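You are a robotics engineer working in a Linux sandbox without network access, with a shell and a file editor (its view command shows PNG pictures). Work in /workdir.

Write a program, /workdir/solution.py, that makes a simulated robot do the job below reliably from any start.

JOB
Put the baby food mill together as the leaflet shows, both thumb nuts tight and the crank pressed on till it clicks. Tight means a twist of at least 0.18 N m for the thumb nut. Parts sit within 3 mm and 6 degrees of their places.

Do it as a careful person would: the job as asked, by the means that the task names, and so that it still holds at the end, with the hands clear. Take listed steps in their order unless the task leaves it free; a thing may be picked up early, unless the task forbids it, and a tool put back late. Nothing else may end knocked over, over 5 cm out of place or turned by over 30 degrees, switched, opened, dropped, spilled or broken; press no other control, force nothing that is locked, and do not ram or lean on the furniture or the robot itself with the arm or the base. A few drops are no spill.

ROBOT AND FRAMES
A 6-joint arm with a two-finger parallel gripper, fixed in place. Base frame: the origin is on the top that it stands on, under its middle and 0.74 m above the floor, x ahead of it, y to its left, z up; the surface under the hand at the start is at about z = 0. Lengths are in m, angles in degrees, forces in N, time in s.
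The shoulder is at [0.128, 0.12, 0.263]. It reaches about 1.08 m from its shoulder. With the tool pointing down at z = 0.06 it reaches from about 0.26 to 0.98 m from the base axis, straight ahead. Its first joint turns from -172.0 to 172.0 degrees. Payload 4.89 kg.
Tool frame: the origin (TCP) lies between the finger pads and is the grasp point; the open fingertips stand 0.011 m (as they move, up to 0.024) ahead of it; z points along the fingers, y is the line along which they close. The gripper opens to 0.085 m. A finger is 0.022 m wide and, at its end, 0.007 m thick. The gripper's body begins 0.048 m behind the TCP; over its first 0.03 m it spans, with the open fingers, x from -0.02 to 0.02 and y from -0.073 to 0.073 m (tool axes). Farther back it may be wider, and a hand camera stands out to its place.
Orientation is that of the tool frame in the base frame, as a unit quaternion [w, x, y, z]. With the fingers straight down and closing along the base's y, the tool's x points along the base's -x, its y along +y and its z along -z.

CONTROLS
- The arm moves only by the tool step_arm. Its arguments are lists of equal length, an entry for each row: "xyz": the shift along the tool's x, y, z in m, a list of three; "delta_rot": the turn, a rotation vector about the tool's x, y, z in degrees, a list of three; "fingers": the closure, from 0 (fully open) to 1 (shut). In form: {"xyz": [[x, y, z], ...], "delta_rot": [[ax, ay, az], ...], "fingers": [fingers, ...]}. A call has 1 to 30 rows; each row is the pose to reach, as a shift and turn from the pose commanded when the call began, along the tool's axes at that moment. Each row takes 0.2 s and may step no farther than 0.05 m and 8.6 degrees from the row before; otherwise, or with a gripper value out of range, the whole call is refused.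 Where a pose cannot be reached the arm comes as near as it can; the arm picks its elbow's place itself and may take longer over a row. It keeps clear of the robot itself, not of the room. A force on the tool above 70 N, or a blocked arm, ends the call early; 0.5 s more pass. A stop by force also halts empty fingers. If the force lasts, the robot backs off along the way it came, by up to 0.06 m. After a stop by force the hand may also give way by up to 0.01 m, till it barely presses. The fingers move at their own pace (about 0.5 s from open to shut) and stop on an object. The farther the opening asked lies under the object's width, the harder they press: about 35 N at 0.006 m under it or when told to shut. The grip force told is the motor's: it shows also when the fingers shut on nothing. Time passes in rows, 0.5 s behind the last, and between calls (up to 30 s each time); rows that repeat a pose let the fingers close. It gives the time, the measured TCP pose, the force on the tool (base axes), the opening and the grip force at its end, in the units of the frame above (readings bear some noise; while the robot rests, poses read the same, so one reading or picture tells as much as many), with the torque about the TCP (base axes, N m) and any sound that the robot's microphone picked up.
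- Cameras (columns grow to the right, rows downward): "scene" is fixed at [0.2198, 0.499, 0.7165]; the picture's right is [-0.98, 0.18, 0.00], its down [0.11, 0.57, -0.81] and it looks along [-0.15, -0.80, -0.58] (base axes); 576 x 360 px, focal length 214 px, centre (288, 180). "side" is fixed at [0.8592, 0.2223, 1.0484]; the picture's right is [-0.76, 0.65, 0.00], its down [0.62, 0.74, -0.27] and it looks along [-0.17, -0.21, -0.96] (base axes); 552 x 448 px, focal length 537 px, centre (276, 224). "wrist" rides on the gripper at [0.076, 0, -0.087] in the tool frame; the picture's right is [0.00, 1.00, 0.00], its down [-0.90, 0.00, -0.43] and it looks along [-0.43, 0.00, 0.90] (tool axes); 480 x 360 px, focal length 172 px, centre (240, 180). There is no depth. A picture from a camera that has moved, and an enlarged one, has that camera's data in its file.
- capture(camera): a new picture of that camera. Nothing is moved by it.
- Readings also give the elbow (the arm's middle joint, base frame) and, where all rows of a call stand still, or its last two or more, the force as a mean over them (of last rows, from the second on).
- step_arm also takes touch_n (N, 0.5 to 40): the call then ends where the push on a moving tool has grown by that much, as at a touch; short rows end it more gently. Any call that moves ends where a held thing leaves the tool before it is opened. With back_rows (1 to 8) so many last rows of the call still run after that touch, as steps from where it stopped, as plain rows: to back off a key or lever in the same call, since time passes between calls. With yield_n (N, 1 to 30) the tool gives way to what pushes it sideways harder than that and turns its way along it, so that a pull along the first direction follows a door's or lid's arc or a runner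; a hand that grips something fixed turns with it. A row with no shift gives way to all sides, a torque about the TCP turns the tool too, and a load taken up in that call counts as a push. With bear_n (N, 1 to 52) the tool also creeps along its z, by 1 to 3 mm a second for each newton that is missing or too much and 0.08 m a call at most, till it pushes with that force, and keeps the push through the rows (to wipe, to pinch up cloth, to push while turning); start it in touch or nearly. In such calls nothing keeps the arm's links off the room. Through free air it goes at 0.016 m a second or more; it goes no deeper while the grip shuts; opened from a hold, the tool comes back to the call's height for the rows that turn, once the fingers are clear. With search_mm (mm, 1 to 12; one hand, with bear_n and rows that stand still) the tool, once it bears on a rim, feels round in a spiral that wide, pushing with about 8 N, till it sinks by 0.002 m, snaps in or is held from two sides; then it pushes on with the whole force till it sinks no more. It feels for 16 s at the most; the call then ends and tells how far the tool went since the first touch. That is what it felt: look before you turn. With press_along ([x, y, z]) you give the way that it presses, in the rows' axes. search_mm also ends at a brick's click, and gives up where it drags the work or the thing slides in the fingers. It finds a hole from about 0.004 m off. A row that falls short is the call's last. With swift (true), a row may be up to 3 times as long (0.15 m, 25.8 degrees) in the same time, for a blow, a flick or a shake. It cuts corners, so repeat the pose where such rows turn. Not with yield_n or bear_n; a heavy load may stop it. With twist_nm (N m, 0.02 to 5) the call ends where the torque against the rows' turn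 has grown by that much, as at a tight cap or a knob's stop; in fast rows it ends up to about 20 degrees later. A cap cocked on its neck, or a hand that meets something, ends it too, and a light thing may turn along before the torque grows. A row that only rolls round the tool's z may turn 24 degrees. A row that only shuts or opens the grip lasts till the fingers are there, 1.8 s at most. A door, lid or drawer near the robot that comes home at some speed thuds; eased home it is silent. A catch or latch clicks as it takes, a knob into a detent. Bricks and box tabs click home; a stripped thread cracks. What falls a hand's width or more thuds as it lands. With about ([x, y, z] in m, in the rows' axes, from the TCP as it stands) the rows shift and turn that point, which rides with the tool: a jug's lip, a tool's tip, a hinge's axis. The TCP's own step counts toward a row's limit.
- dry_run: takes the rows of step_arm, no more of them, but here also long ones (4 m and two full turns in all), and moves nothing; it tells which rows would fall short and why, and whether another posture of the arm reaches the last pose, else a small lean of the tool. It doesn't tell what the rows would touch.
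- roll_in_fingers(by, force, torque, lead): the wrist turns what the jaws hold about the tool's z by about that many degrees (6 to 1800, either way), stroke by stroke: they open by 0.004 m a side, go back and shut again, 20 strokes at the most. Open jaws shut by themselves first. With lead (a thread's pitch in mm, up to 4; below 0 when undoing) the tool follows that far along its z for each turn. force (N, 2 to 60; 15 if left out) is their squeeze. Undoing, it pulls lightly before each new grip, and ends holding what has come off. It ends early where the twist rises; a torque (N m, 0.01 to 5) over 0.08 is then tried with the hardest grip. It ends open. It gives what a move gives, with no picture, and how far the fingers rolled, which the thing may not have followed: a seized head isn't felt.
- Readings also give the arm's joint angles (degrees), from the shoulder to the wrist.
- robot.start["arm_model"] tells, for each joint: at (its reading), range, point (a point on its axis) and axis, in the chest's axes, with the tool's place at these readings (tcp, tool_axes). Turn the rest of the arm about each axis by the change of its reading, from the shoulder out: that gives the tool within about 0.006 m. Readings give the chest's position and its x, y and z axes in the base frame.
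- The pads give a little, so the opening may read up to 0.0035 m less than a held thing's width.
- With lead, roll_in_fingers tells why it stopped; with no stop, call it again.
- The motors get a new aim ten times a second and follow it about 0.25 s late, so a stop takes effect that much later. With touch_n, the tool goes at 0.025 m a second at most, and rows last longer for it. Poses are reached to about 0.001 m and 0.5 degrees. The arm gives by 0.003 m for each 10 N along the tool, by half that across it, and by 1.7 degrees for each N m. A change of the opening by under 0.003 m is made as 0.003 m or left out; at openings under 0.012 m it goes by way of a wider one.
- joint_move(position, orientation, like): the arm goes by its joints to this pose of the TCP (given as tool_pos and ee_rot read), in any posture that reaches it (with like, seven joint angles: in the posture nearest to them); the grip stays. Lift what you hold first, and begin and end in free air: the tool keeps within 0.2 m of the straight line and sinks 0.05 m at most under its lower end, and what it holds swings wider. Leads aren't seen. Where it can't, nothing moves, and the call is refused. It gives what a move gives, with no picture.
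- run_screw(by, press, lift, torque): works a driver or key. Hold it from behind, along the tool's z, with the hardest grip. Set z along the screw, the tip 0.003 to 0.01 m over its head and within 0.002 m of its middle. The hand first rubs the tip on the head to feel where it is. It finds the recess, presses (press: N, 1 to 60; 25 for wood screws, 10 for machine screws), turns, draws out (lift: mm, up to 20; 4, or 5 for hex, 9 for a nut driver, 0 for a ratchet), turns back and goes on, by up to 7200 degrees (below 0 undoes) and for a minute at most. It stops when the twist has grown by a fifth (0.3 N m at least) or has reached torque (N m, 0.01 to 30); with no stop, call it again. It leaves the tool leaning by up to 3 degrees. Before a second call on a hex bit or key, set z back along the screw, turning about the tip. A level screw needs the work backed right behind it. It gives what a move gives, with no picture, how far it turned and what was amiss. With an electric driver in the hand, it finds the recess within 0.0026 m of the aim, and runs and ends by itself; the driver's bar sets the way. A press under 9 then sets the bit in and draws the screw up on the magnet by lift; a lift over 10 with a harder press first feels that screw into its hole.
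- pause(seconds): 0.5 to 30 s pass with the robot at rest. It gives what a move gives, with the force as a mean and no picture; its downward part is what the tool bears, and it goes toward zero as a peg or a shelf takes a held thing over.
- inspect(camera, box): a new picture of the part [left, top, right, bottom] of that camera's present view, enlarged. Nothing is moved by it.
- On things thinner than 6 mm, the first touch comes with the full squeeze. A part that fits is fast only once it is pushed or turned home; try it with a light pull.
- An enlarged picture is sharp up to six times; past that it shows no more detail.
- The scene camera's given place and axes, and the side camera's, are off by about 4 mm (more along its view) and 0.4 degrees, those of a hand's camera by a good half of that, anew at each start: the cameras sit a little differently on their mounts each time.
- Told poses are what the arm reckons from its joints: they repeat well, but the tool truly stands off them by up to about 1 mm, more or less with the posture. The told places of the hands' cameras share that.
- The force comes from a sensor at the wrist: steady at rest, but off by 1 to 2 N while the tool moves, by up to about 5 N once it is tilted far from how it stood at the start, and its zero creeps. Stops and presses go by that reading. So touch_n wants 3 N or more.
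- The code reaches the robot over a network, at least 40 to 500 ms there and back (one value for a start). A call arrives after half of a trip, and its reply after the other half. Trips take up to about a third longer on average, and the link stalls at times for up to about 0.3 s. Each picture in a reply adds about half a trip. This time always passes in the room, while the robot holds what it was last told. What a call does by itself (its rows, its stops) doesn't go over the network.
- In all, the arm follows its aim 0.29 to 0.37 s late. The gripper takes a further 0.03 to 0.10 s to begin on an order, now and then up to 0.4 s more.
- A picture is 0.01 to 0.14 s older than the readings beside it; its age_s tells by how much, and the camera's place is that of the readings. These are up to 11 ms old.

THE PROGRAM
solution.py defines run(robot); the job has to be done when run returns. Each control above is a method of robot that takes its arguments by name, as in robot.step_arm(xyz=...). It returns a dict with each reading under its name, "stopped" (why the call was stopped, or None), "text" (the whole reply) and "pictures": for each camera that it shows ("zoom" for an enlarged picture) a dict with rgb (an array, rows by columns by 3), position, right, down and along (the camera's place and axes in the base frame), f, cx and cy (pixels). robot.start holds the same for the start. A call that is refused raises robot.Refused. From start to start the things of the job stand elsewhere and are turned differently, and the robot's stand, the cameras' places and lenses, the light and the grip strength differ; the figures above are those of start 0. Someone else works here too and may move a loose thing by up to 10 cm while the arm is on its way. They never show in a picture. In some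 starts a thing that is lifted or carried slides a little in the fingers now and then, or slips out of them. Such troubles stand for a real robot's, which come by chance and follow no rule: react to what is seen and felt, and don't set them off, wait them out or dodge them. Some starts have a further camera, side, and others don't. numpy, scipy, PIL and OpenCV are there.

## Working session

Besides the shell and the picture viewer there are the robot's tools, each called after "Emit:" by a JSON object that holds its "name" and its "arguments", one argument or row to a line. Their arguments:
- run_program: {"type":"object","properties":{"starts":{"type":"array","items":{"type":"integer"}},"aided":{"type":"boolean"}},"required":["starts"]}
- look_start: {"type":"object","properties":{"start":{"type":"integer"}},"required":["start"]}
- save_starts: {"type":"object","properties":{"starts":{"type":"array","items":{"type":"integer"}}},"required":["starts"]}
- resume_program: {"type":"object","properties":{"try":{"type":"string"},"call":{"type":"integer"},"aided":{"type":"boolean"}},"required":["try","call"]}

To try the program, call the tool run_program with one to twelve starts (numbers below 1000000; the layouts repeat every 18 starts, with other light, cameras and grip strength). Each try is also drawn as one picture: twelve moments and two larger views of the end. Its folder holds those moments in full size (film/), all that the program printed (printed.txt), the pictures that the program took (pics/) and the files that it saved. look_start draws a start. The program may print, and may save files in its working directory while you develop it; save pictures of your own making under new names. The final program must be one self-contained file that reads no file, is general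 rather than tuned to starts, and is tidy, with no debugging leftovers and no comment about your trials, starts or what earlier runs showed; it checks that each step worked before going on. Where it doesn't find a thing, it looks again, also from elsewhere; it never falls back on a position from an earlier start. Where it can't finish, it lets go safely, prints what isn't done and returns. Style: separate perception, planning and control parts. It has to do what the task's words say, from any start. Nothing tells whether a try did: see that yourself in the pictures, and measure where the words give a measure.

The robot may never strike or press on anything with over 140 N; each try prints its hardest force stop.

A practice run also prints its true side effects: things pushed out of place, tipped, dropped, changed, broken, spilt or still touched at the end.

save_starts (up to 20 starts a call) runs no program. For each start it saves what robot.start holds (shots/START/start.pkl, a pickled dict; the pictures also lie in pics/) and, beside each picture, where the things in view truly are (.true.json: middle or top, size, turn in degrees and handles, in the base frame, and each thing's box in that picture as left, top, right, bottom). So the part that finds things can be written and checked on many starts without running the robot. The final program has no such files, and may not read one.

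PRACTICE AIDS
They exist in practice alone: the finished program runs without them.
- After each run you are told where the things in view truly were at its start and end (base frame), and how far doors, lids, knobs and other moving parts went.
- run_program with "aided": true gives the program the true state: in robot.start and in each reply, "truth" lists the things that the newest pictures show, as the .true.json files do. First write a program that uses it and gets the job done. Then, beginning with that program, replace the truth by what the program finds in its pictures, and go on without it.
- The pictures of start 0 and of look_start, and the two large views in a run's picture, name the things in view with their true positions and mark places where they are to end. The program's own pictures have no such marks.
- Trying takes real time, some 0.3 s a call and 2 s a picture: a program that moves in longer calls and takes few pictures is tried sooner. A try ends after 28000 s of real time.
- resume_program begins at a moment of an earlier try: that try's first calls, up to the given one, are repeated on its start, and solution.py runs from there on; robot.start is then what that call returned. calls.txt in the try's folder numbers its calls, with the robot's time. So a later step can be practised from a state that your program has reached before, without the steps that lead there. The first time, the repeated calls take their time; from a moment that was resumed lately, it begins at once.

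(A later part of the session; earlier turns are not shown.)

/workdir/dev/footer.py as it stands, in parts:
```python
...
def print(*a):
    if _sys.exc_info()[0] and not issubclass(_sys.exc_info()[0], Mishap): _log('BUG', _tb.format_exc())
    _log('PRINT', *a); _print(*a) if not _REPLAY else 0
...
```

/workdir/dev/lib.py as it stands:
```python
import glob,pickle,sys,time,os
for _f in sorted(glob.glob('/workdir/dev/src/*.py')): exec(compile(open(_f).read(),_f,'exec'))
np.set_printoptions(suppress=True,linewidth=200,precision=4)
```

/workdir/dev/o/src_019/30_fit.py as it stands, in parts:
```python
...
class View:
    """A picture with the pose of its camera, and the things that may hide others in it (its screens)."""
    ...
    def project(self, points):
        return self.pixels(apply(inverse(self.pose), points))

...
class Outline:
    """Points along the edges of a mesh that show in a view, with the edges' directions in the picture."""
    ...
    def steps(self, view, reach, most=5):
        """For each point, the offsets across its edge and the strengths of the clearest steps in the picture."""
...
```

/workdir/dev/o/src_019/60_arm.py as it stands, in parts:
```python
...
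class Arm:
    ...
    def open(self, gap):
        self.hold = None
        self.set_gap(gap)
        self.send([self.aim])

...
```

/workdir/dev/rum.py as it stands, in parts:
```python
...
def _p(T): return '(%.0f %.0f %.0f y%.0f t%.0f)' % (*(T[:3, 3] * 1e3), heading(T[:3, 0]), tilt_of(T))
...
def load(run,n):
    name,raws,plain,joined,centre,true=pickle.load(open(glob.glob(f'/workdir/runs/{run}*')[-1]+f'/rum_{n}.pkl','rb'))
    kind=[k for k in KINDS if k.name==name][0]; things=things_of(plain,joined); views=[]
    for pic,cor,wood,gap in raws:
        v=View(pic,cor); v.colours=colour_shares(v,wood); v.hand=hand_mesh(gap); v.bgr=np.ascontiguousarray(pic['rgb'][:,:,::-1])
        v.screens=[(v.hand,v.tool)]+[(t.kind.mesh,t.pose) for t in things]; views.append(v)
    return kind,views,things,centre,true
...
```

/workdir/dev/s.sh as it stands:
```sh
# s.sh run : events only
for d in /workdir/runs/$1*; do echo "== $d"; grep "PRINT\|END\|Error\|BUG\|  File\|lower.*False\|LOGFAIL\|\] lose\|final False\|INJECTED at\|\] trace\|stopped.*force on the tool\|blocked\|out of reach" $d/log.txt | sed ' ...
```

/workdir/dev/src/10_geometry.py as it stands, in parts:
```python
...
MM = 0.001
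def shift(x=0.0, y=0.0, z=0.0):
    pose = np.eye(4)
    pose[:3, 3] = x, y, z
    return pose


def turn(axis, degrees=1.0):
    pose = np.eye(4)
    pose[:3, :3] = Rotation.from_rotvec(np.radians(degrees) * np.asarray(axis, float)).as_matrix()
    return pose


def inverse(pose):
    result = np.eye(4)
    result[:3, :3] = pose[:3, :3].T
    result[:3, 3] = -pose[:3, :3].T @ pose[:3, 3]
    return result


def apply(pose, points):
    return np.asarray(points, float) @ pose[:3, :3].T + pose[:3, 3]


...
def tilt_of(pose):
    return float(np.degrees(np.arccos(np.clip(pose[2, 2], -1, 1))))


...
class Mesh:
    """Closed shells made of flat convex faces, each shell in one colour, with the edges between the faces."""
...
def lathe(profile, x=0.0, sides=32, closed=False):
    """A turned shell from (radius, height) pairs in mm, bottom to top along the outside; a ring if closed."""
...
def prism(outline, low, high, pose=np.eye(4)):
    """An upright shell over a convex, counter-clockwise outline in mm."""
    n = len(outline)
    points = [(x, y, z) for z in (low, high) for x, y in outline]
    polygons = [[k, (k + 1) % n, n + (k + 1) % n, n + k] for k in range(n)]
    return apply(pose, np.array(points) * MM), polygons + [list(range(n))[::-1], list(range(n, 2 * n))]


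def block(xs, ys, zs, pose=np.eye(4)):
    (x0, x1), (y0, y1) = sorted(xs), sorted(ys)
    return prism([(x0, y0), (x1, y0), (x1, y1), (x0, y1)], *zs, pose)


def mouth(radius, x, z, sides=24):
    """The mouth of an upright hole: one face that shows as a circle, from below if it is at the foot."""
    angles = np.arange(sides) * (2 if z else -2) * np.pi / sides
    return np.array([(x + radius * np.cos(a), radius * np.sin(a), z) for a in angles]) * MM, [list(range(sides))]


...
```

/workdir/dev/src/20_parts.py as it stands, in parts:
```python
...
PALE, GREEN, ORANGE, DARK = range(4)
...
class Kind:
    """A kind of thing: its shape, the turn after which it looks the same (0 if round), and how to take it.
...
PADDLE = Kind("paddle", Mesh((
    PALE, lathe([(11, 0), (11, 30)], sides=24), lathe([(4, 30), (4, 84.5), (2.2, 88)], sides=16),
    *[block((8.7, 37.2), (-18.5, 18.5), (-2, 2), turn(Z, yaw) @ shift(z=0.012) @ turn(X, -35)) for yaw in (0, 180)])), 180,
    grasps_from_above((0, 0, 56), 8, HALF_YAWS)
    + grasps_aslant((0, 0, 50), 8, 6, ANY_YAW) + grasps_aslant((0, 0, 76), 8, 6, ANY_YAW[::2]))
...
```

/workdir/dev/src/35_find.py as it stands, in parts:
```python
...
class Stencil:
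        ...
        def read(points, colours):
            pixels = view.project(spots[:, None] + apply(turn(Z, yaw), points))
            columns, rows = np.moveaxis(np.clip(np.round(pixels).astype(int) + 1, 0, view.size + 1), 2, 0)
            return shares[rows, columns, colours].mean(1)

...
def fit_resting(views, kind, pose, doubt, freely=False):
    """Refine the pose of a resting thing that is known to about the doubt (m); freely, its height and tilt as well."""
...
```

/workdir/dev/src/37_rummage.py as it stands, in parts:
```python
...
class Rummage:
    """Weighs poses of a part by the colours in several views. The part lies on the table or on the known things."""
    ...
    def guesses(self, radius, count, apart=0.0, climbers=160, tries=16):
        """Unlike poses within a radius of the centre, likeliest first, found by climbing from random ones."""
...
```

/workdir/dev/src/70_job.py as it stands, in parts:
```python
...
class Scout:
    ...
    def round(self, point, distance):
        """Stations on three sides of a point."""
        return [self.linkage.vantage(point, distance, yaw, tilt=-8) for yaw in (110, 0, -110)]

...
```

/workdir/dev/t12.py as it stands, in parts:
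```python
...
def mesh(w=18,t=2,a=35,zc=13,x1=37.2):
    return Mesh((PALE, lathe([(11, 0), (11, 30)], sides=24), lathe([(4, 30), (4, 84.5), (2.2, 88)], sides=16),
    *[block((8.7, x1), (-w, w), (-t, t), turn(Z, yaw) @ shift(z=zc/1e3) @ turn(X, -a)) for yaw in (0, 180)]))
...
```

```bash
cd /workdir/dev; W=170 sh s.sh 022
```

```text
== /workdir/runs/022_start10
[64 74s] lower hopper False
[64 74s] PRINT the hopper caught on its way down
[77 88s] lower hopper False
[77 88s] PRINT the hopper caught on its way down
[94 107s] lower hopper False
[94 107s] PRINT the hopper caught on its way down
[150 190s] INJECTED at [0.8311, -0.2897, 0.2639]
[150 192s] PRINT paddle on the disc's peg: the part slipped out of the fingers
[150 192s] lose paddle
[172 236s] trace paddle NOT FOUND mid [ 831. -290.  226.]
[179 261s] trace paddle NOT FOUND mid [ 831. -290.  226.]
[186 286s] trace paddle NOT FOUND mid [ 831. -290.  226.]
[214 344s] trace paddle NOT FOUND mid [ 831. -290.  226.]
[221 369s] trace paddle NOT FOUND mid [ 831. -290.  226.]
[228 394s] trace paddle NOT FOUND mid [ 831. -290.  226.]
[268 477s] trace paddle NOT FOUND mid [ 831. -290.  226.]
[275 502s] trace paddle NOT FOUND mid [ 831. -290.  226.]
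[282 528s] trace paddle NOT FOUND mid [ 831. -290.  226.]
[282 528s] PRINT paddle on the disc's peg: the paddle is not to be seen
[304 582s] trace paddle NOT FOUND mid [ 831. -290.  226.]
[311 606s] trace paddle NOT FOUND mid [ 831. -290.  226.]
[318 631s] trace paddle NOT FOUND mid [ 831. -290.  226.]
[346 690s] trace paddle NOT FOUND mid [ 831. -290.  226.]
[353 715s] trace paddle NOT FOUND mid [ 831. -290.  226.]
[360 741s] trace paddle NOT FOUND mid [ 831. -290.  226.]
[398 824s] trace paddle NOT FOUND mid [ 831. -290.  226.]
[405 850s] trace paddle NOT FOUND mid [ 831. -290.  226.]
[412 875s] trace paddle NOT FOUND mid [ 831. -290.  226.]
[412 875s] PRINT paddle on the disc's peg: the paddle is not to be seen
[435 928s] trace paddle NOT FOUND mid [ 831. -290.  226.]
[442 953s] trace paddle NOT FOUND mid [ 831. -290.  226.]
[449 979s] trace paddle NOT FOUND mid [ 831. -290.  226.]
[475 1037s] trace paddle NOT FOUND mid [ 831. -290.  226.]
[482 1062s] trace paddle NOT FOUND mid [ 831. -290.  226.]
[489 1088s] trace paddle NOT FOUND mid [ 831. -290.  226.]
[528 1173s] trace paddle NOT FOUND mid [ 831. -290.  226.]
[535 1199s] trace paddle NOT FOUND mid [ 831. -290.  226.]
[542 1225s] trace paddle NOT FOUND mid [ 831. -290.  226.]
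[542 1225s] PRINT paddle on the disc's peg: the paddle is not to be seen
[565 1279s] trace paddle NOT FOUND mid [ 831. -290.  226.]
[572 1304s] trace paddle NOT FOUND mid [ 831. -290.  226.]
[579 1330s] trace paddle NOT FOUND mid [ 831. -290.  226.]
[605 1388s] trace paddle NOT FOUND mid [ 831. -290.  226.]
[612 1414s] trace paddle NOT FOUND mid [ 831. -290.  226.]
[619 1439s] trace paddle NOT FOUND mid [ 831. -290.  226.]
[661 1524s] trace paddle NOT FOUND mid [ 831. -290.  226.]
[668 1549s] trace paddle NOT FOUND mid [ 831. -290.  226.]
[675 1574s] trace paddle NOT FOUND mid [ 831. -290.  226.]
[675 1574s] PRINT paddle on the disc's peg: the paddle is not to be seen
[697 1626s] trace paddle NOT FOUND mid [ 831. -290.  226.]
[704 1650s] trace paddle NOT FOUND mid [ 831. -290.  226.]
[711 1675s] trace paddle NOT FOUND mid [ 831. -290.  226.]
[738 1732s] trace paddle NOT FOUND mid [ 831. -290.  226.]
[745 1756s] trace paddle NOT FOUND mid [ 831. -290.  226.]
[752 1781s] trace paddle NOT FOUND mid [ 831. -290.  226.]
[790 1859s] trace paddle NOT FOUND mid [ 831. -290.  226.]
[797 1884s] trace paddle NOT FOUND mid [ 831. -290.  226.]
[804 1909s] trace paddle NOT FOUND mid [ 831. -290.  226.]
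[804 1909s] PRINT paddle on the disc's peg: the paddle is not to be seen
[827 1960s] trace paddle NOT FOUND mid [ 831. -290.  226.]
[834 1984s] trace paddle NOT FOUND mid [ 831. -290.  226.]
[841 2008s] trace paddle NOT FOUND mid [ 831. -290.  226.]
[867 2065s] trace paddle NOT FOUND mid [ 831. -290.  226.]
[874 2089s] trace paddle NOT FOUND mid [ 831. -290.  226.]
[881 2114s] trace paddle NOT FOUND mid [ 831. -290.  226.]
[920 2190s] trace paddle NOT FOUND mid [ 831. -290.  226.]
[927 2215s] trace paddle NOT FOUND mid [ 831. -290.  226.]
[934 2239s] trace paddle NOT FOUND mid [ 831. -290.  226.]
[934 2239s] PRINT paddle on the disc's peg: the paddle is not to be seen
[957 2291s] trace paddle NOT FOUND mid [ 831. -290.  226.]
[964 2315s] trace paddle NOT FOUND mid [ 831. -290.  226.]
[971 2339s] trace paddle NOT FOUND mid [ 831. -290.  226.]
[999 2395s] trace paddle NOT FOUND mid [ 831. -290.  226.]
[1006 2419s] trace paddle NOT FOUND mid [ 831. -290.  226.]
[1013 2444s] trace paddle NOT FOUND mid [ 831. -290.  226.]
[1054 2525s] trace paddle NOT FOUND mid [ 831. -290.  226.]
[1061 2550s] trace paddle NOT FOUND mid [ 831. -290.  226.]
[1068 2575s] trace paddle NOT FOUND mid [ 831. -290.  226.]
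[1068 2575s] PRINT paddle on the disc's peg: the paddle is not to be seen
[1091 2627s] trace paddle NOT FOUND mid [ 831. -290.  226.]
[1098 2652s] trace paddle NOT FOUND mid [ 831. -290.  226.]
[1105 2676s] trace paddle NOT FOUND mid [ 831. -290.  226.]
[1132 2733s] trace paddle NOT FOUND mid [ 831. -290.  226.]
[1139 2757s] trace paddle NOT FOUND mid [ 831. -290.  226.]
[1146 2783s] trace paddle NOT FOUND mid [ 831. -290.  226.]
[1186 2863s] trace paddle NOT FOUND mid [ 831. -290.  226.]
[1193 2888s] trace paddle NOT FOUND mid [ 831. -290.  226.]
[1200 2912s] trace paddle NOT FOUND mid [ 831. -290.  226.]
[1200 2912s] PRINT paddle on the disc's peg: the paddle is not to be seen
[1223 2964s] trace paddle NOT FOUND mid [ 831. -290.  226.]
[1230 2989s] trace paddle NOT FOUND mid [ 831. -290.  226.]
[1237 3014s] trace paddle NOT FOUND mid [ 831. -290.  226.]
[1264 3071s] trace paddle NOT FOUND mid [ 831. -290.  226.]
[1271 3095s] trace paddle NOT FOUND mid [ 831. -290.  226.]
[1278 3121s] trace paddle NOT FOUND mid [ 831. -290.  226.]
[1319 3201s] trace paddle NOT FOUND mid [ 831. -290.  226.]
[1326 3226s] trace paddle NOT FOUND mid [ 831. -290.  226.]
[1333 3251s] trace paddle NOT FOUND mid [ 831. -290.  226.]
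[1333 3251s] PRINT paddle on the disc's peg: the paddle is not to be seen
[1356 3303s] trace paddle NOT FOUND mid [ 831. -290.  226.]
[1363 3327s] trace paddle NOT FOUND mid [ 831. -290.  226.]
[1370 3352s] trace paddle NOT FOUND mid [ 831. -290.  226.]
[1397 3408s] trace paddle NOT FOUND mid [ 831. -290.  226.]
[1404 3433s] trace paddle NOT FOUND mid [ 831. -290.  226.]
[1411 3458s] trace paddle NOT FOUND mid [ 831. -290.  226.]
[1451 3541s] trace paddle NOT FOUND mid [ 831. -290.  226.]
[1458 3566s] trace paddle NOT FOUND mid [ 831. -290.  226.]
[1465 3591s] trace paddle NOT FOUND mid [ 831. -290.  226.]
[1465 3591s] PRINT paddle on the disc's peg: the paddle is not to be seen
[1489 3643s] trace paddle NOT FOUND mid [ 831. -290.  226.]
[1496 3668s] trace paddle NOT FOUND mid [ 831. -290.  226.]
[1503 3694s] trace paddle NOT FOUND mid [ 831. -290.  226.]
[1530 3751s] trace paddle NOT FOUND mid [ 831. -290.  226.]
[1537 3775s] trace paddle NOT FOUND mid [ 831. -290.  226.]
[1544 3800s] trace paddle NOT FOUND mid [ 831. -290.  226.]
[1583 3882s] trace paddle NOT FOUND mid [ 831. -290.  226.]
[1590 3907s] trace paddle NOT FOUND mid [ 831. -290.  226.]
[1597 3931s] trace paddle NOT FOUND mid [ 831. -290.  226.]
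[1597 3931s] PRINT paddle on the disc's peg: the paddle is not to be seen
[1598 3940s] PRINT Not done: paddle on the disc's peg, sleeve on the shaft, bridge bar on the studs, first thumb nut tight, second thumb nut tight, crank pressed on
[1598 3940s] END
== /workdir/runs/022_start2
[110 152s] INJECTED at [0.6803, -0.1348, 0.1873]
[110 155s] PRINT paddle on the disc's peg: the part slipped out of the fingers
[110 155s] lose paddle
[114 162s] lose sleeve
[119 162s] lose paddle
[125 177s] trace paddle FOUND mid [ 712. -247.   44.]
[161 240s] INJECTED at [0.6291, -0.1148, 0.1361]
[161 242s] PRINT sleeve on the shaft: the part slipped out of the fingers
[161 242s] lose sleeve
[165 248s] lose sleeve
[171 262s] trace sleeve FOUND mid [ 658. -224.   10.]
[171 262s] transfer sleeve pick
[182 293s] feel left 3.1 F [1.2 0.6 0.6] stopped in row 13: the force on the tool changed by as much 
[222 354s] INJECTED at [0.6596, -0.0432, 0.1589]
[222 358s] PRINT bridge bar on the studs: the part slipped out of the fingers
[222 358s] lose bridge bar
[226 364s] lose bridge bar
[232 378s] trace bridge bar FOUND mid [692. -78.  10.]
[232 378s] transfer bridge bar pick
[243 407s] feel left 3.0 F [0.1 1.  1.2] stopped in row 13: the force on the tool changed by as much 
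[281 456s] transfer thumb nut pick
[284 465s]   >> step_arm [0.666, -0.178, 0.0613] the forearm leant on something, up to 33 N / stops so far: 1 / stopped in row 8: the arm was blocked; the commanded pose 
[284 465s] PRINT first thumb nut tight: a move ended early (stopped in row 8: the arm was blocked; the commanded pose is now the measured one)
[296 486s] INJECTED at [0.6562, 0.0091, 0.1716]
[296 489s] PRINT first thumb nut tight: the part slipped out of the fingers
[296 489s] lose thumb nut
[300 496s] lose thumb nut
[306 510s] trace thumb nut FOUND mid [ 679. -188.    8.]
[306 510s] transfer thumb nut pick
[319 553s] feel left 2.2 F [0.2 1.5 1.4] stopped in row 13: the force on the tool changed by as much 
[322 556s] transfer thumb nut pick
[333 584s] feel left 2.6 F [2.1 1.1 0.7] stopped in row 13: the force on the tool changed by as much 
[352 616s] feel left 5.4 F [-0.3  0.8  0.9] stopped in row 11: the force on the tool changed by as much 
[353 616s] lower thumb nut False
[353 616s] PRINT the thumb nut caught on its way down
[363 630s] feel left 6.3 F [0.  1.1 1.3] stopped in row 12: the force on the tool changed by as much 
[364 630s] lower thumb nut False
[364 630s] PRINT the thumb nut caught on its way down
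[401 841s] INJECTED at [0.7547, -0.1775, 0.114]
[401 844s] PRINT second thumb nut tight: the part slipped out of the fingers
[401 844s] lose thumb nut
[405 851s] lose thumb nut
[411 865s] trace thumb nut FOUND mid [ 835. -228.    8.]
[455 1096s] transfer crank pick
[466 1122s] feel left 3.4 F [1.1 0.4 1. ] stopped in row 13: the force on the tool changed by as much 
[477 1140s] INJECTED at [0.6906, -0.0683, 0.1446]
[477 1142s] PRINT crank pressed on: the part slipped out of the fingers
[477 1142s] lose crank
[484 1150s] lose crank
[490 1164s] trace crank FOUND mid [668. -75.  20.]
[490 1164s] transfer crank pick
[501 1198s] feel left 2.2 F [0.6 0.6 2.4] stopped in row 13: the force on the tool changed by as much 
[537 1250s] feel left 3.5 F [0.  0.1 1.4] stopped in row 7: the force on the tool changed by as much a
[545 1266s] PRINT The mill is put together.
[545 1266s] END
== /workdir/runs/022_start7
[88 151s] lower sieve disc False
[88 151s] PRINT the sieve disc caught on its way down
[112 196s] INJECTED at [0.685, -0.0789, 0.2348]
[112 199s] PRINT paddle on the disc's peg: the part slipped out of the fingers
[112 199s] lose paddle
[136 251s] trace paddle NOT FOUND mid [685. -79. 198.]
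[143 279s] trace paddle FOUND mid [ 816. -244.   16.]
[143 279s] transfer paddle pick
[150 307s] PRINT paddle on the disc's peg: the fingers missed the paddle
[153 314s] transfer paddle pick
[167 350s] transfer paddle pick
[216 447s] INJECTED at [0.6161, -0.0077, 0.2219]
[216 450s] PRINT sleeve on the shaft: the part slipped out of the fingers
[216 450s] lose sleeve
[219 456s] lose sleeve
[225 471s] trace sleeve FOUND mid [655. -72.  10.]
[225 471s] PRINT sleeve on the shaft: there is no way to take the sleeve
[227 492s] PRINT sleeve on the shaft: there is no way to take the sleeve
[229 504s] PRINT sleeve on the shaft: there is no way to take the sleeve
[231 516s] PRINT sleeve on the shaft: there is no way to take the sleeve
[233 528s] PRINT sleeve on the shaft: there is no way to take the sleeve
[235 540s] PRINT sleeve on the shaft: there is no way to take the sleeve
[237 551s] PRINT sleeve on the shaft: there is no way to take the sleeve
[239 563s] PRINT sleeve on the shaft: there is no way to take the sleeve
[241 575s] PRINT sleeve on the shaft: there is no way to take the sleeve
[243 586s] PRINT sleeve on the shaft: there is no way to take the sleeve
[246 598s] PRINT sleeve on the shaft: there is no way to take the sleeve
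[247 611s] PRINT Not done: sleeve on the shaft, bridge bar on the studs, first thumb nut tight, second thumb nut tight, crank pressed on
[247 611s] END
```

```bash
cd /workdir/dev; sed -i 's/| cut -c1-${W:-200}; done/| grep -v "\\] feel left" | cut -c1-${W:-200} | head -${N:-45}; done/' s.sh; grep -n "^\[28[0-7] " /workdir/runs/022_start2/log.txt | cut -c1-260 | grep -v "fit#"; cat calls.py | head -20; python calls.py 022_start2 281 286 | cut -c1-260
```

```text
345:[281 456s] transfer thumb nut pick (665.9 -177.9 27.4 | yaw -179.6 tilt 180.0) roll -29 str 0.633 -> (726.8 -220.0 27.4 | yaw 135.0 tilt 180.0) roll 16 final False (3.0s cpu)
346:[281 456s] path top 0.50 n 26 slack 0.009 (0.4s cpu)
349:[283 463s] identify thumb nut like 0.71 shown 1.00 ok (0.1s cpu)
350:[284 465s]   >> step_arm {} [0.666, -0.178, 0.0613] gap 0.0424 F [-0.8, 0.4, -0.2] M [-0.03, -0.05, -0.01] the forearm leant on something, up to 33 N / stops so far: 1 / stopped in row 8: the arm was blocked; the commanded pose is now the measured one
351:[284 465s] PRINT first thumb nut tight: a move ended early (stopped in row 8: the arm was blocked; the commanded pose is now the measured one)
352:[285 468s]   >> step_arm {} [0.6316, -0.1869, 0.1099] gap 0.0424 F [-1.2, 1.0, -0.4] M [-0.11, -0.11, -0.1] stops so far: 1
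353:[285 468s] path top 0.50 n 25 slack -0.050 (0.4s cpu)
354:[286 472s]   >> step_arm {} [0.6699, -0.1351, 0.496] gap 0.0851 F [-0.1, 0.7, 0.3] M [-0.11, -0.05, 0.02] stops so far: 1
import pickle,sys,glob
def calls(run):
    f=open(glob.glob('/workdir/runs/'+run+'*')[-1]+'/calls.pkl','rb'); out=[('start',{},pickle.load(f))]
    while True:
        try: out.append(pickle.load(f))
        except EOFError: return out
if __name__=='__main__':
    C=calls(sys.argv[1])
    for i in range(int(sys.argv[2]),min(len(C),int(sys.argv[3])+1)):
        n,k,r=C[i]
        if 'tool_pos' in r: print(i,n,len(k.get('xyz',[])),k.get('xyz',[[]])[-1] and [round(x*1e3,1) for x in k['xyz'][-1]],{q:w for q,w in k.items() if q not in('xyz','delta_rot','fingers')},r['t'],r['tool_pos'],r['ee_rot'],'F',r['contact_force'],'M',r['moment'],'gap',r['finger_gap'],r['grip_force'],r['stopped'] or '')
        else: print(i,n,k)
281 capture {'camera': 'wrist'}
282 step_arm 15 [-87.1, -41.4, 399.3] {} 462.9 [0.665, -0.1785, 0.0873] [0.001, -0.003, 1.0, -0.002] F [0.5, 0.4, 0.2] M [-0.06, 0.05, 0.02] gap 0.0424 0.0 
283 inspect {'camera': 'wrist', 'box': [200, 146, 280, 206]}
284 step_arm 30 [-0.4, 3.7, 134.1] {} 465.3 [0.666, -0.178, 0.0613] [0.297, -0.001, 0.951, 0.079] F [-0.8, 0.4, -0.2] M [-0.03, -0.05, -0.01] gap 0.0424 0.1 stopped in row 8: the arm was blocked; the commanded pose is now the measured one
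285 step_arm 8 [0.0, 0.0, -60.0] {} 467.6 [0.6316, -0.1869, 0.1099] [0.297, -0.002, 0.952, 0.079] F [-1.2, 1.0, -0.4] M [-0.11, -0.11, -0.1] gap 0.0424 0.0 
286 step_arm 14 [-249.1, 106.0, -282.8] {} 471.6 [0.6699, -0.1351, 0.496] [-0.102, 0.099, 0.99, 0.009] F [-0.1, 0.7, 0.3] M [-0.11, -0.05, 0.02] gap 0.0851 0.0 
```

```bash
cd /workdir/dev; sed -n '/^\[150 19/,/^\[186 286/p' /workdir/runs/022_start10/log.txt | grep -v "\] path" | sed 's/ d \[.*sd \[[^]]*\]//' | cut -c1-210 | head -50
```

```text
[150 190s] INJECTED at [0.8311, -0.2897, 0.2639]
[150 192s] PRINT paddle on the disc's peg: the part slipped out of the fingers
[150 192s] lose paddle (0.0s cpu)
[153 198s]   fit#60 paddle (857.0 -310.2 0.2 | yaw 72.5 tilt 0.0) sup 0.25 n 321
[153 198s] identify paddle like 0.58 shown 1.00 REJECTED (0.1s cpu)
[154 198s]   fit#61 paddle (851.6 -328.6 0.3 | yaw 62.4 tilt 0.0) sup 0.22 n 334
[154 198s] identify paddle like 0.44 shown 1.00 REJECTED (0.1s cpu)
[155 198s]   fit#62 paddle (587.7 -448.9 0.3 | yaw 140.9 tilt 0.0) sup 0.17 n 326
[155 198s] identify paddle like 0.45 shown 1.00 REJECTED (0.1s cpu)
[156 198s]   fit#63 paddle (876.2 -328.0 0.2 | yaw 142.6 tilt 0.0) sup 0.24 n 316
[156 198s] identify paddle like 0.24 shown 1.00 REJECTED (0.1s cpu)
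[159 204s]   fit#64 paddle (853.4 -316.9 0.3 | yaw 36.3 tilt 0.0) sup 0.14 n 290
[159 204s] identify paddle like 0.44 shown 1.00 REJECTED (0.1s cpu)
[160 204s]   fit#65 paddle (874.0 -321.9 0.3 | yaw 151.8 tilt 0.0) sup 0.23 n 288
[160 204s] identify paddle like 0.37 shown 0.99 REJECTED (0.1s cpu)
[163 210s]   fit#66 paddle (861.2 -306.0 0.2 | yaw 63.6 tilt 0.0) sup 0.26 n 312
[163 210s] identify paddle like 0.59 shown 1.00 REJECTED (0.1s cpu)
[164 210s]   fit#67 paddle (859.7 -304.8 0.3 | yaw 72.8 tilt 0.0) sup 0.26 n 311
[164 210s] identify paddle like 0.60 shown 1.00 REJECTED (0.1s cpu)
[165 210s]   fit#68 paddle (849.2 -328.7 0.2 | yaw 54.4 tilt 0.0) sup 0.15 n 300
[165 210s] identify paddle like 0.48 shown 1.00 REJECTED (0.1s cpu)
[165 210s] guesses paddle rum_165.pkl [ 888. -321.   10.] t91 0.89 [ 793. -555.   49.] t66 0.77 [ 846. -316.   45.] t29 0.77 (5.4s cpu)
[172 236s] guesses paddle rum_172.pkl [ 888. -322.   11.] t97 0.88 [ 862. -311.   39.] t7 0.83 [ 865. -314.   45.] t14 0.80 (6.0s cpu)
[172 236s]   fit#69 paddle (849.3 -302.0 16.3 | yaw 62.9 tilt 99.1) sup 0.73 n 802
[172 236s]   fit#70 paddle (849.3 -302.0 16.3 | yaw 62.9 tilt 99.1) sup 0.73 n 802
[172 236s]   fit#71 paddle (856.7 -307.6 -7.8 | yaw 69.2 tilt 5.6) sup 0.26 n 824
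[172 236s]   fit#72 paddle (853.7 -306.4 -0.8 | yaw 55.1 tilt 17.5) sup 0.20 n 835
[172 236s]   fit#73 paddle (861.5 -309.7 -5.1 | yaw -112.2 tilt 5.2) sup 0.25 n 816
[172 236s]   fit#74 paddle (855.3 -304.6 0.9 | yaw 49.9 tilt 19.2) sup 0.18 n 828
[172 236s]   fit#75 paddle (868.1 -305.7 -0.5 | yaw -116.3 tilt 21.1) sup 0.17 n 828
[172 236s]   fit#76 paddle (866.3 -300.2 4.3 | yaw 58.7 tilt 43.4) sup 0.20 n 814
[172 236s]   fit#77 paddle (868.4 -307.9 -0.7 | yaw -120.9 tilt 25.5) sup 0.21 n 830
[172 236s] trace paddle NOT FOUND mid [ 831. -290.  226.] (831.2 -289.6 182.4 | yaw 44.8 tilt 0.2) TRUE [(array([ 889., -321.,   10.]), 64.0, 99)] (6.7s cpu)
[179 261s] guesses paddle rum_179.pkl [ 790. -612.   51.] t16 1.02 [ 784. -606.   50.] t13 1.01 [ 776. -604.   53.] t24 0.99 (5.7s cpu)
[179 261s]   fit#78 paddle (766.5 -584.2 33.0 | yaw 160.7 tilt 65.2) sup 0.13 n 807
[179 261s]   fit#79 paddle (779.5 -607.6 3.9 | yaw 142.6 tilt 14.3) sup 0.15 n 716
[179 261s]   fit#80 paddle (779.6 -609.9 1.7 | yaw 144.0 tilt 10.6) sup 0.15 n 705
[179 261s]   fit#81 paddle (754.9 -606.9 11.1 | yaw -163.6 tilt 25.9) sup 0.10 n 736
[179 261s]   fit#82 paddle (748.3 -606.9 12.4 | yaw 37.0 tilt 32.0) sup 0.15 n 715
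[179 261s]   fit#83 paddle (756.2 -606.6 7.9 | yaw 17.7 tilt 20.1) sup 0.10 n 677
[179 261s]   fit#84 paddle (789.1 -612.9 2.9 | yaw 130.4 tilt 16.7) sup 0.15 n 653
[179 261s]   fit#85 paddle (762.1 -600.1 10.8 | yaw -5.2 tilt 23.7) sup 0.10 n 725
[179 261s]   fit#86 paddle (781.0 -606.8 1.1 | yaw -38.5 tilt 9.5) sup 0.17 n 692
[179 261s] trace paddle NOT FOUND mid [ 831. -290.  226.] (831.2 -289.6 182.4 | yaw 44.8 tilt 0.2) TRUE [(array([ 889., -321.,   10.]), 64.0, 99)] (6.2s cpu)
[186 286s] guesses paddle rum_186.pkl [ 887. -321.   12.] t91 0.88 [ 859. -311.   37.] t4 0.83 [ 862. -316.   44.] t7 0.80 (5.7s cpu)
```

```bash
cd /workdir/dev; grep " nut " /workdir/runs/022_start2/log.txt | grep "fit#" | sed 's/ d \[.*sd \[[^]]*\]//' | head -16; cat > t15.py <<'EOF'
from rum import *
from rum import _p
kind,views,things,centre,true=load('022_start10',172)
p=shift(.8493,-.3020,.0163)
R=Rummage(kind,views,things,centre); G=R.guesses(kind.size/2+.03,8)
p,f=max((fit_resting(views,kind,g,.004,True) for g in G[:2]),key=lambda r:r[1].support)
pickle.dump(p,open('o/p.pkl','wb')); print(_p(p),apply(p,kind.mesh.vertices)[:,2].min())
T=[]
for v in views:
    c=v.project(apply(p,kind.middle)[None])[0].astype(int); big=cv2.resize(v.bgr,None,fx=2,fy=2,interpolation=cv2.INTER_CUBIC)
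    for q in Outline(kind.mesh,inverse(v.pose)@p,v,700,3).pixels: cv2.circle(big,tuple(np.round(q*2+.5).astype(int)),1,(255,0,0),-1)
    T.append(big[110:610,230:730])
cv2.imwrite('a.png',np.hstack(T))
EOF
python t15.py
```

```text
[22 14s]   fit#15 nut (666.0 -177.9 16.0 | yaw 30.7 tilt 180.0) sup 0.66 n 139
[22 14s]   fit#16 nut (666.1 -177.8 0.0 | yaw 33.0 tilt 0.0) sup 0.61 n 128
[23 14s]   fit#17 nut (666.0 -177.9 16.0 | yaw -15.4 tilt 180.0) sup 0.65 n 139
[23 14s]   fit#18 nut (666.0 -177.8 0.0 | yaw -14.3 tilt 0.0) sup 0.62 n 128
[24 14s]   fit#19 nut (665.9 -177.9 16.0 | yaw -74.6 tilt 180.0) sup 0.67 n 137
[24 14s]   fit#20 nut (665.9 -177.8 0.0 | yaw -74.3 tilt 0.0) sup 0.62 n 128
[25 14s]   fit#21 nut (666.0 -177.8 0.0 | yaw -3.5 tilt 0.0) sup 0.61 n 127
[25 14s]   fit#22 nut (666.1 -177.9 16.0 | yaw -0.6 tilt 180.0) sup 0.66 n 139
[26 14s]   fit#23 nut (884.6 -290.6 14.3 | yaw -19.6 tilt 90.0) sup 0.27 n 74
[26 14s]   fit#24 nut (876.5 -309.6 14.3 | yaw -18.4 tilt 90.0) sup 0.48 n 73
[27 14s]   fit#25 nut (870.1 -318.9 14.3 | yaw 148.1 tilt 90.0) sup 0.36 n 83
[27 14s]   fit#26 nut (877.8 -305.0 14.3 | yaw 150.2 tilt 90.0) sup 0.43 n 70
[28 14s]   fit#27 nut (871.2 -306.9 14.3 | yaw 82.6 tilt 90.0) sup 0.37 n 93
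[28 14s]   fit#28 nut (882.3 -303.3 14.3 | yaw 99.1 tilt 90.0) sup 0.35 n 75
[29 14s]   fit#29 nut (881.9 -309.3 16.0 | yaw 89.7 tilt 180.0) sup 0.52 n 114
[29 14s]   fit#30 nut (880.3 -308.6 0.0 | yaw 90.6 tilt 0.0) sup 0.95 n 95
(849 -302 16 y63 t99) -0.0034499322999696665
```

View /workdir/dev/a.png

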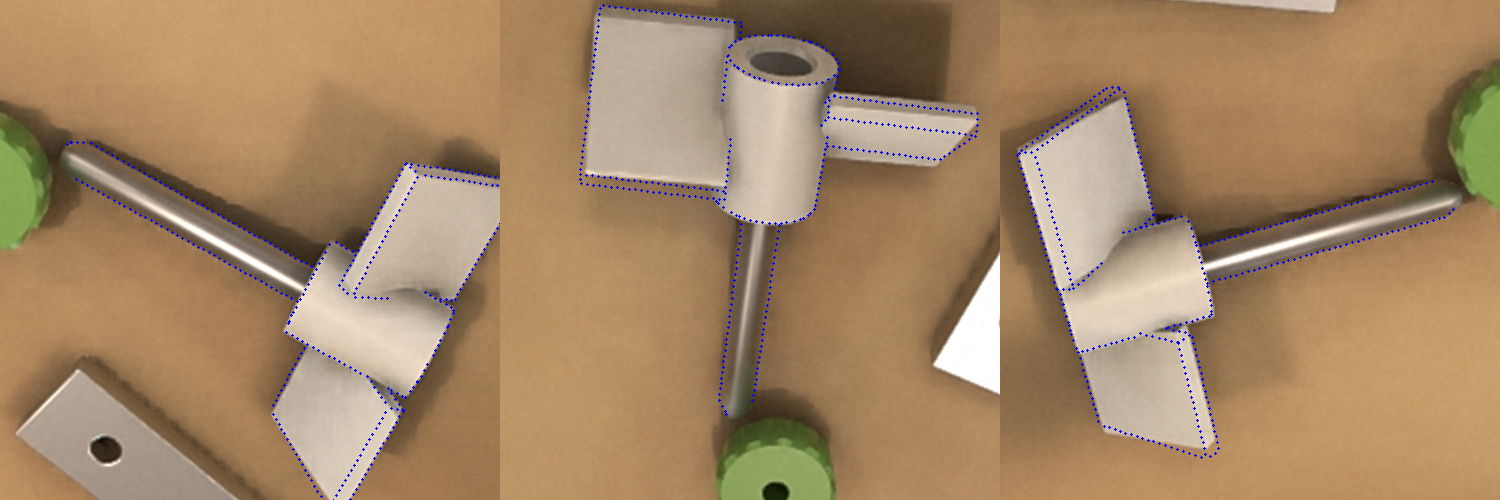

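```bash
cd /workdir/dev; cat > t16.py <<'EOF'
from rum import *
from rum import _p
from scipy.optimize import minimize
sets=[]
kind,views,things,centre,true=load('022_start10',172); sets.append((views,pickle.load(open('o/p.pkl','rb'))))
kind,views,things,centre,true=load('022_start7',143)
G=Rummage(kind,views,things,centre).guesses(kind.size/2+.03,3); sets.append((views,max((fit_resting(views,kind,g,.004,True) for g in G),key=lambda r:r[1].support)[0]))
for d in sorted(glob.glob('/workdir/runs/021*')):
    cals,out,plain,truth=pickle.load(open(d+'/cal.pkl','rb')); raws,pose,tr=out['paddle']; views=[]
    for pic,cor,wood,gap in raws:
        v=View(pic,cals[-1]); v.screens=[]; views.append(v)
    sets.append((views,fit_resting(views,PADDLE,pose,.004,True)[0]))
def mesh(q):
    hw,ht,cz,pit,ox,hr,hh,sr,oy=q
    return Mesh((PALE, lathe([(hr, 0), (hr, hh)], sides=24), lathe([(sr, hh), (sr, 84.5), (2.2, 88)], sides=16),
    *[block((8.7, ox), (-hw, hw), (-ht, ht), turn(Z, yaw) @ shift(y=oy*MM,z=cz*MM) @ turn(X, -pit)) for yaw in (0, 180)]))
def score(q):
    m=mesh(q); tot=[]
    for views,p in sets:
        for v in views:
            o=Outline(m,inverse(v.pose)@p,v,600,3); pl,st=o.steps(v,4); tot.append((st*np.exp(-.5*(pl/1.2)**2)).max(1).mean())
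    return np.mean(tot)
q=np.array([18.5,2,12,35,37.2,11,30,4,0.]); step=np.array([.5,.25,.5,1.5,.4,.2,.4,.15,.4]); best=score(q); print(best)
for it in range(5):
    for i in range(len(q)):
        for s in (1,-1):
            while True:
                t=q.copy(); t[i]+=s*step[i]; sc=score(t)
                if sc<=best: break
                q,best=t,sc
    K=Kind('p',mesh(q),180); R=[fit_resting(v,K,p,.002,True) for v,p in sets]; sets=[(v,r[0]) for (v,p),r in zip(sets,R)]; best=score(q)
    if it%2: step/=2
print(q,best,[(round(r[1].support,2),round(apply(r[0],K.mesh.vertices)[:,2].min()*1e3,1),round(tilt_of(r[0]))) for r in R])
EOF
python t16.py
```

```text
0.4758156301529876
[18.25    1.6875 11.5    36.5    37.     11.15   30.4     3.9625  1.6   ] 0.544269843989241 [(0.76, np.float64(-3.7), 98), (0.75, np.float64(-2.9), 98), (0.8, np.float64(-1.3), 0), (0.76, np.float64(-1.7), 0), (0.77, np.float64(-1.7), 0)]
```

```bash
cd /workdir/dev; f() { sed -n "/^\[$2 /,/^\[$3 /p" /workdir/runs/022_$1/log.txt | grep "settle\|feel left\|lower\|inspect\|grip\|PRINT\|transfer\|fit#.*$4" | sed 's/ d \[.*sd \[[^]]*\]//; s/stopped in row.*/TOUCH/; s/ (.\..s cpu)//' | cut -c1-170; echo; }; f start10 60 115 "pot"; f start2 345 380 "zzz"; f start7 83 100 "zzz"; f start7 143 151 paddle
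```

```text
[143 279s]   fit#73 paddle (784.2 -215.9 16.6 | yaw 51.0 tilt 98.5) sup 0.70 n 869
[143 279s]   fit#74 paddle (784.1 -215.9 16.3 | yaw 51.1 tilt 98.3) sup 0.73 n 870
[143 279s]   fit#75 paddle (784.2 -215.8 16.4 | yaw 50.9 tilt 98.4) sup 0.71 n 868
[143 279s]   fit#76 paddle (789.2 -219.9 -4.0 | yaw 53.5 tilt 11.4) sup 0.24 n 832
[143 279s]   fit#77 paddle (788.8 -217.6 -5.7 | yaw 49.8 tilt 16.6) sup 0.24 n 820
[143 279s]   fit#78 paddle (783.3 -215.2 16.7 | yaw 48.9 tilt 90.7) sup 0.51 n 884
[143 279s]   fit#79 paddle (789.4 -219.2 10.4 | yaw 41.4 tilt 26.7) sup 0.22 n 863
[143 279s]   fit#80 paddle (791.7 -225.6 -5.8 | yaw 63.1 tilt 6.0) sup 0.20 n 841
[143 279s]   fit#81 paddle (797.1 -223.0 -4.5 | yaw -123.0 tilt 8.2) sup 0.24 n 825
[143 279s] transfer paddle pick (821.0 -253.6 36.1 | yaw 142.0 tilt 160.5) roll 6 str 0.905 -> (732.3 -229.7 38.1 | yaw -128.0 tilt 160.5) roll -74 final False
[145 298s]   fit#82 paddle (784.3 -216.2 17.7 | yaw 49.7 tilt 93.3) sup 0.65 n 331
[147 303s] feel left 0.0 F [ 0.1 -0.5  1.1] 
[148 303s]   fit#83 paddle (784.0 -215.3 17.2 | yaw 49.8 tilt 93.5) sup 0.58 n 321
[149 306s] grip 8.0 -> 0.0 F [ 0.2 -0.8  5.3]
[150 307s] PRINT paddle on the disc's peg: the fingers missed the paddle
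```

```bash
cd /workdir/dev; python - <<'EOF'
s=open('t16.py').read()
a=s.index('def mesh'); b=s.index('def score')
s=s[:a]+'''def mesh(q):
    ox,hr,hh=q[8:]
    return Mesh((PALE, lathe([(hr, 0), (hr, hh)], sides=24), lathe([(4, hh), (4, 84.5), (2.2, 88)], sides=16), mouth(6.5,0,0),
    *[prism(list(np.reshape(q[:8],(4,2))),8.7,ox, turn(Z, yaw) @ turn([1,1,1],120/3**.5)) for yaw in (0, 180)]))
'''+s[b:]
s=s.replace("q=np.array([18.5,2,12,35,37.2,11,30,4,0.]); step=np.array([.5,.25,.5,1.5,.4,.2,.4,.15,.4])","q=np.array([15,0,17.5,2.3,-11.5,23,-13.5,20.5,37,11,30.]); step=np.array([.8]*8+[.3]*3)")
s+='''
T=[]
for (views,p),ks in ((sets[0],(0,1,2)),(sets[4],(0,1,2))):
  for k in ks:
    v=views[k]; c=(v.project(apply(p,[[0,0,.015]]))[0]*2.5).astype(int); big=cv2.resize(v.bgr,None,fx=2.5,fy=2.5,interpolation=cv2.INTER_CUBIC)
    for w in Outline(K.mesh,inverse(v.pose)@p,v,700,4).pixels: cv2.circle(big,tuple(np.round(w*2.5+.75).astype(int)),1,(255,0,0),-1)
    big=np.pad(big,((250,250),(250,250),(0,0))); T.append(big[c[1]:c[1]+500,c[0]:c[0]+500])
cv2.imwrite('a.png',np.vstack([np.hstack(T[:3]),np.hstack(T[3:])]))
'''
open('t16.py','w').write(s)
EOF
python t16.py;  f() { awk -v a=$2 -v b=$3 '{n=substr($1,2)+0; if (n>=a && n<=b) print}' /workdir/runs/022_$1/log.txt | grep "settle\|feel left\|lower\|inspect\|grip\|PRINT\|transfer\|fit#.*$4" | sed 's/ d \[.*sd \[[^]]*\]//; s/stopped in row.*/TOUCH/; s/ (.\..s cpu)//' | cut -c1-170; echo; }; f start10 50 115 "pot"; f start2 345 380 "zzz"; f start7 83 100 "zzz"
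```

```text
0.4828164769389917
[ 17.      0.     15.5     1.7    -8.5    23.8   -12.3    21.1    37.     11.15   30.075] 0.6665457687058012 [(0.9, np.float64(-1.0), 99), (0.9, np.float64(-0.4), 99), (0.94, np.float64(0.1), 0), (0.93, np.float64(-0.4), 0), (0.92, np.float64(-0.3), 0)]
[51 59s]   fit#33 pot (690.6 20.2 -0.3 | yaw -53.5 tilt 0.1) sup 0.91 n 623
[56 63s]   fit#35 pot (690.6 20.2 -1.0 | yaw -53.6 tilt 0.2) sup 0.87 n 672
[62 72s] settle err [ 0.06 -0.08  0.06 -0.08]
[63 74s] feel left 1.0 F [-0.6 -0.5  3.1] 
[64 74s] lower hopper False (-1.3 -0.3 86.9 | yaw 0.5 tilt 1.1)
[64 74s] PRINT the hopper caught on its way down
[69 77s]   fit#38 pot (690.6 19.9 -0.9 | yaw -53.6 tilt 0.2) sup 0.86 n 658
[75 86s] settle err [-0.09 -0.3   0.33  0.01]
[76 88s] feel left 1.1 F [1.4 0.5 3.8] 
[77 88s] lower hopper False (-1.1 -0.5 87.4 | yaw 0.5 tilt 1.1)
[77 88s] PRINT the hopper caught on its way down
[82 90s]   fit#41 pot (690.7 20.0 -0.5 | yaw -53.7 tilt 0.2) sup 0.86 n 659
[92 104s] settle err [ 0.2  -0.17  0.05 -0.27]
[93 107s] feel left 0.7 F [-1.   0.2  2.6] 
[94 107s] lower hopper False (-0.7 -1.2 86.4 | yaw 0.5 tilt 1.3)
[94 107s] PRINT the hopper caught on its way down
[99 109s]   fit#44 pot (690.8 19.8 -0.8 | yaw -53.7 tilt 0.2) sup 0.85 n 670
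[105 118s] settle err [ 0.15  0.43 -0.09  0.26]
[106 121s] feel left 0.7 F [ 1.9  0.  -0.3] 
[108 125s] feel left 0.7 F [4.7 0.3 1.3] 
[109 125s] lower hopper True (-0.5 -0.7 58.8 | yaw 0.2 tilt 0.3)
[113 129s]   fit#47 pot (690.7 19.8 -0.4 | yaw -53.3 tilt 0.1) sup 0.86 n 405
[113 129s] inspect hopper (-0.3 -0.5 57.7 | yaw -0.5 tilt 0.1) misfit 0.60

[351 614s] settle err [0.02 0.33]
[352 616s] feel left 5.4 F [-0.3  0.8  0.9] TOUCH
[353 616s] lower thumb nut False (82.7 0.3 140.1 | yaw -15.3 tilt 0.1)
[353 616s] PRINT the thumb nut caught on its way down
[362 627s] settle err [ 0.23 -0.24]
[363 630s] feel left 6.3 F [0.  1.1 1.3] TOUCH
[364 630s] lower thumb nut False (82.7 -0.1 141.1 | yaw -15.0 tilt 0.6)
[364 630s] PRINT the thumb nut caught on its way down
[369 635s] settle err [-0.16  0.07]
[370 638s] feel left 3.2 F [0.6 3.2 7.5] 
[371 638s] lower thumb nut True (83.6 0.5 138.1 | yaw -15.0 tilt 0.3)
[375 643s] inspect thumb nut (83.7 0.5 137.9 | yaw -14.6 tilt 0.2) misfit 0.80
[378 647s] inspect thumb nut (83.4 0.6 138.0 | yaw -15.0 tilt 0.1) misfit 0.69

[86 147s] settle err [-0.21  0.01]
[87 151s] feel left 3.0 F [-2.1  0.2  8. ] 
[88 151s] lower sieve disc False (-0.0 0.4 62.7 | yaw -15.5 tilt 4.6)
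[88 151s] PRINT the sieve disc caught on its way down
[95 162s] settle err [ 0.18 -0.03]
[96 167s] feel left 2.6 F [-2.3  0.3  7.8] 
[97 167s] lower sieve disc True (0.5 -0.3 62.1 | yaw -14.8 tilt 1.8)
Traceback (most recent call last):
  File "/workdir/dev/t16.py", line 38, in <module>
    v=views[k]; c=(v.project(apply(p,[[0,0,.015]]))[0]*2.5).astype(int); big=cv2.resize(v.bgr,None,fx=2.5,fy=2.5,interpolation=cv2.INTER_CUBIC)
                                                                                        ^^^^^
AttributeError: 'View' object has no attribute 'bgr'
```

View /workdir/dev/a.png

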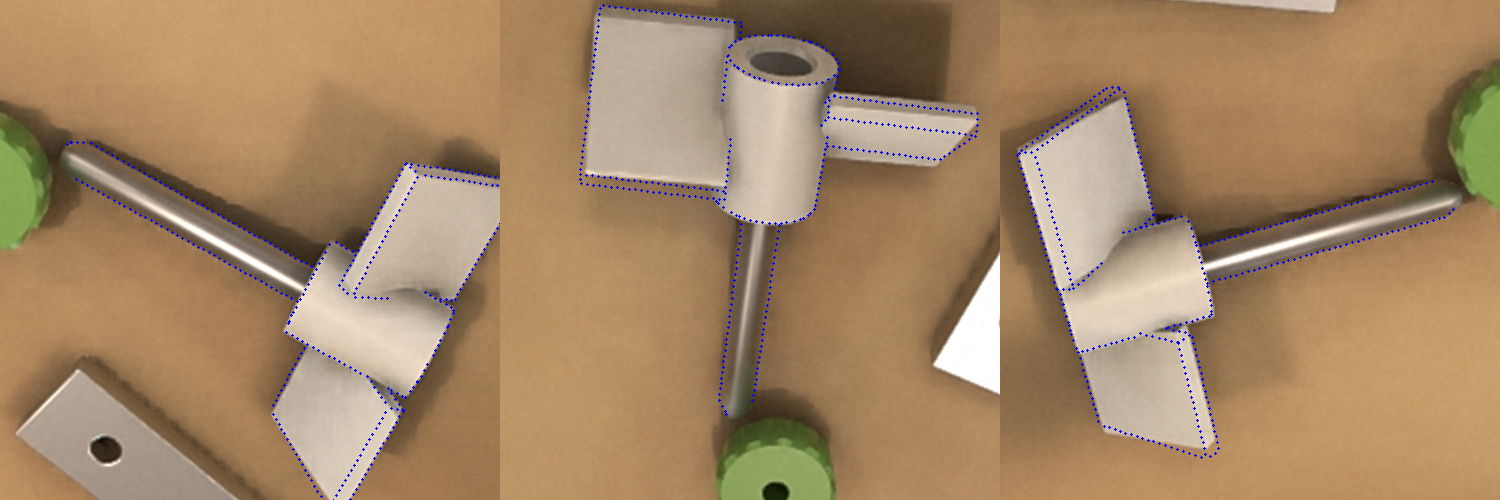

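```bash
cd /workdir/dev; sed -i 's/v=View(pic,cals\[-1\]); v.screens=\[\]/v=View(pic,cals[-1]); v.bgr=np.ascontiguousarray(pic["rgb"][:,:,::-1]); v.screens=[]/; s/q=np.array(\[15,0,17.5,2.3,-11.5,23,-13.5,20.5,37,11,30.\])/q=np.array([14,0,18,0,-9,24,-12,21,37,11,30.])/' t16.py; python t16.py; for k in "thumb nut" crank "bridge bar" sleeve paddle "sieve disc" hopper; do echo "$k: $(grep -h "\] inspect $k" /workdir/runs/01[6-9]*/log.txt /workdir/runs/02*/log.txt | sed 's/.*inspect [a-z ]*(\([^|]*\) |.*/\1/' | tr '\n' ';')"; done
```

```text
0.5209713792369164
[ 11.8     0.     17.      0.2    -8.6    23.8   -12.4    21.     36.925  11.15   30.225] 0.6706108580861504 [(0.91, np.float64(-0.8), 99), (0.94, np.float64(-0.4), 99), (0.93, np.float64(0.1), 0), (0.91, np.float64(-0.4), 0), (0.91, np.float64(-0.3), 0)]
thumb nut: 81.7 -1.0 137.0;82.0 -1.1 137.6;81.8 -1.1 131.1;-82.5 0.2 138.1;-82.5 0.3 138.1;-82.4 0.3 132.2;82.5 -0.4 138.4;82.4 -0.3 138.0;82.4 -0.1 131.8;-81.9 0.7 137.2;-81.8 0.4 137.2;-82.0 0.7 131.4;82.6 -0.2 138.1;82.7 -0.3 138.1;82.6 0.0 131.8;-82.1 0.4 137.9;-81.7 0.1 137.4;-81.8 -0.1 131.4;82.3 -0.1 137.7;82.1 -0.1 138.0;82.3 -0.1 131.7;-82.2 -0.8 137.3;-82.4 -0.7 137.4;-82.2 -0.8 131.3;82.5 -0.1 138.4;82.3 -0.1 138.2;82.3 -0.7 132.0;82.9 -0.3 137.9;82.6 -0.4 138.0;82.7 -0.1 131.8;-81.6 0.6 137.6;-81.3 0.9 137.0;-81.7 0.8 131.1;83.7 0.5 137.9;83.4 0.6 138.0;83.4 0.0 131.8;-81.2 0.4 137.9;-81.1 0.5 138.0;-81.5 0.2 132.0;
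crank: 0.3 -0.2 139.6;0.3 -0.7 138.4;0.2 0.1 139.8;0.5 0.3 138.6;-0.1 1.1 139.3;-0.3 0.9 138.2;-0.0 -0.3 139.7;0.2 -0.7 138.6;0.1 0.0 139.5;0.4 -0.6 138.1;
bridge bar: 0.8 -0.2 124.0;0.1 0.1 124.9;0.3 0.0 124.1;-0.3 0.1 123.9;-0.7 0.2 123.8;0.3 0.2 123.9;-0.0 -0.1 123.6;0.1 0.1 124.7;
sleeve: -0.7 -0.5 94.7;0.1 -0.7 95.9;0.6 -0.2 95.5;0.3 1.0 95.7;-0.8 1.0 95.8;0.9 -0.2 95.2;0.0 -0.3 95.1;0.8 -0.1 95.4;
paddle: -0.2 -0.3 64.2;-0.1 -0.4 63.2;-0.1 -0.3 63.8;0.4 -0.1 63.4;0.3 0.7 63.9;-0.6 0.8 64.1;0.8 -0.2 63.5;-0.0 0.0 62.4;0.5 -0.1 63.4;-1.2 0.4 63.7;
sieve disc: -0.1 -0.4 62.4;0.4 -0.9 62.2;0.2 -0.7 62.3;0.3 -0.1 62.1;0.6 0.2 62.1;-0.6 0.7 62.1;0.9 -0.3 61.9;0.0 -0.1 62.0;1.2 -0.6 62.4;-0.3 -0.5 62.1;0.5 -0.1 62.3;-0.9 0.3 61.7;
hopper: 0.2 -0.2 58.3;0.5 -0.3 57.6;0.3 0.0 57.5;0.0 0.3 58.7;0.1 -0.2 58.7;-0.7 0.2 58.8;0.2 -0.1 58.7;0.1 -0.0 58.2;1.3 -0.1 58.2;0.5 -0.2 58.2;-0.3 -0.5 57.7;0.4 -0.1 57.5;-0.3 0.5 58.7;
```

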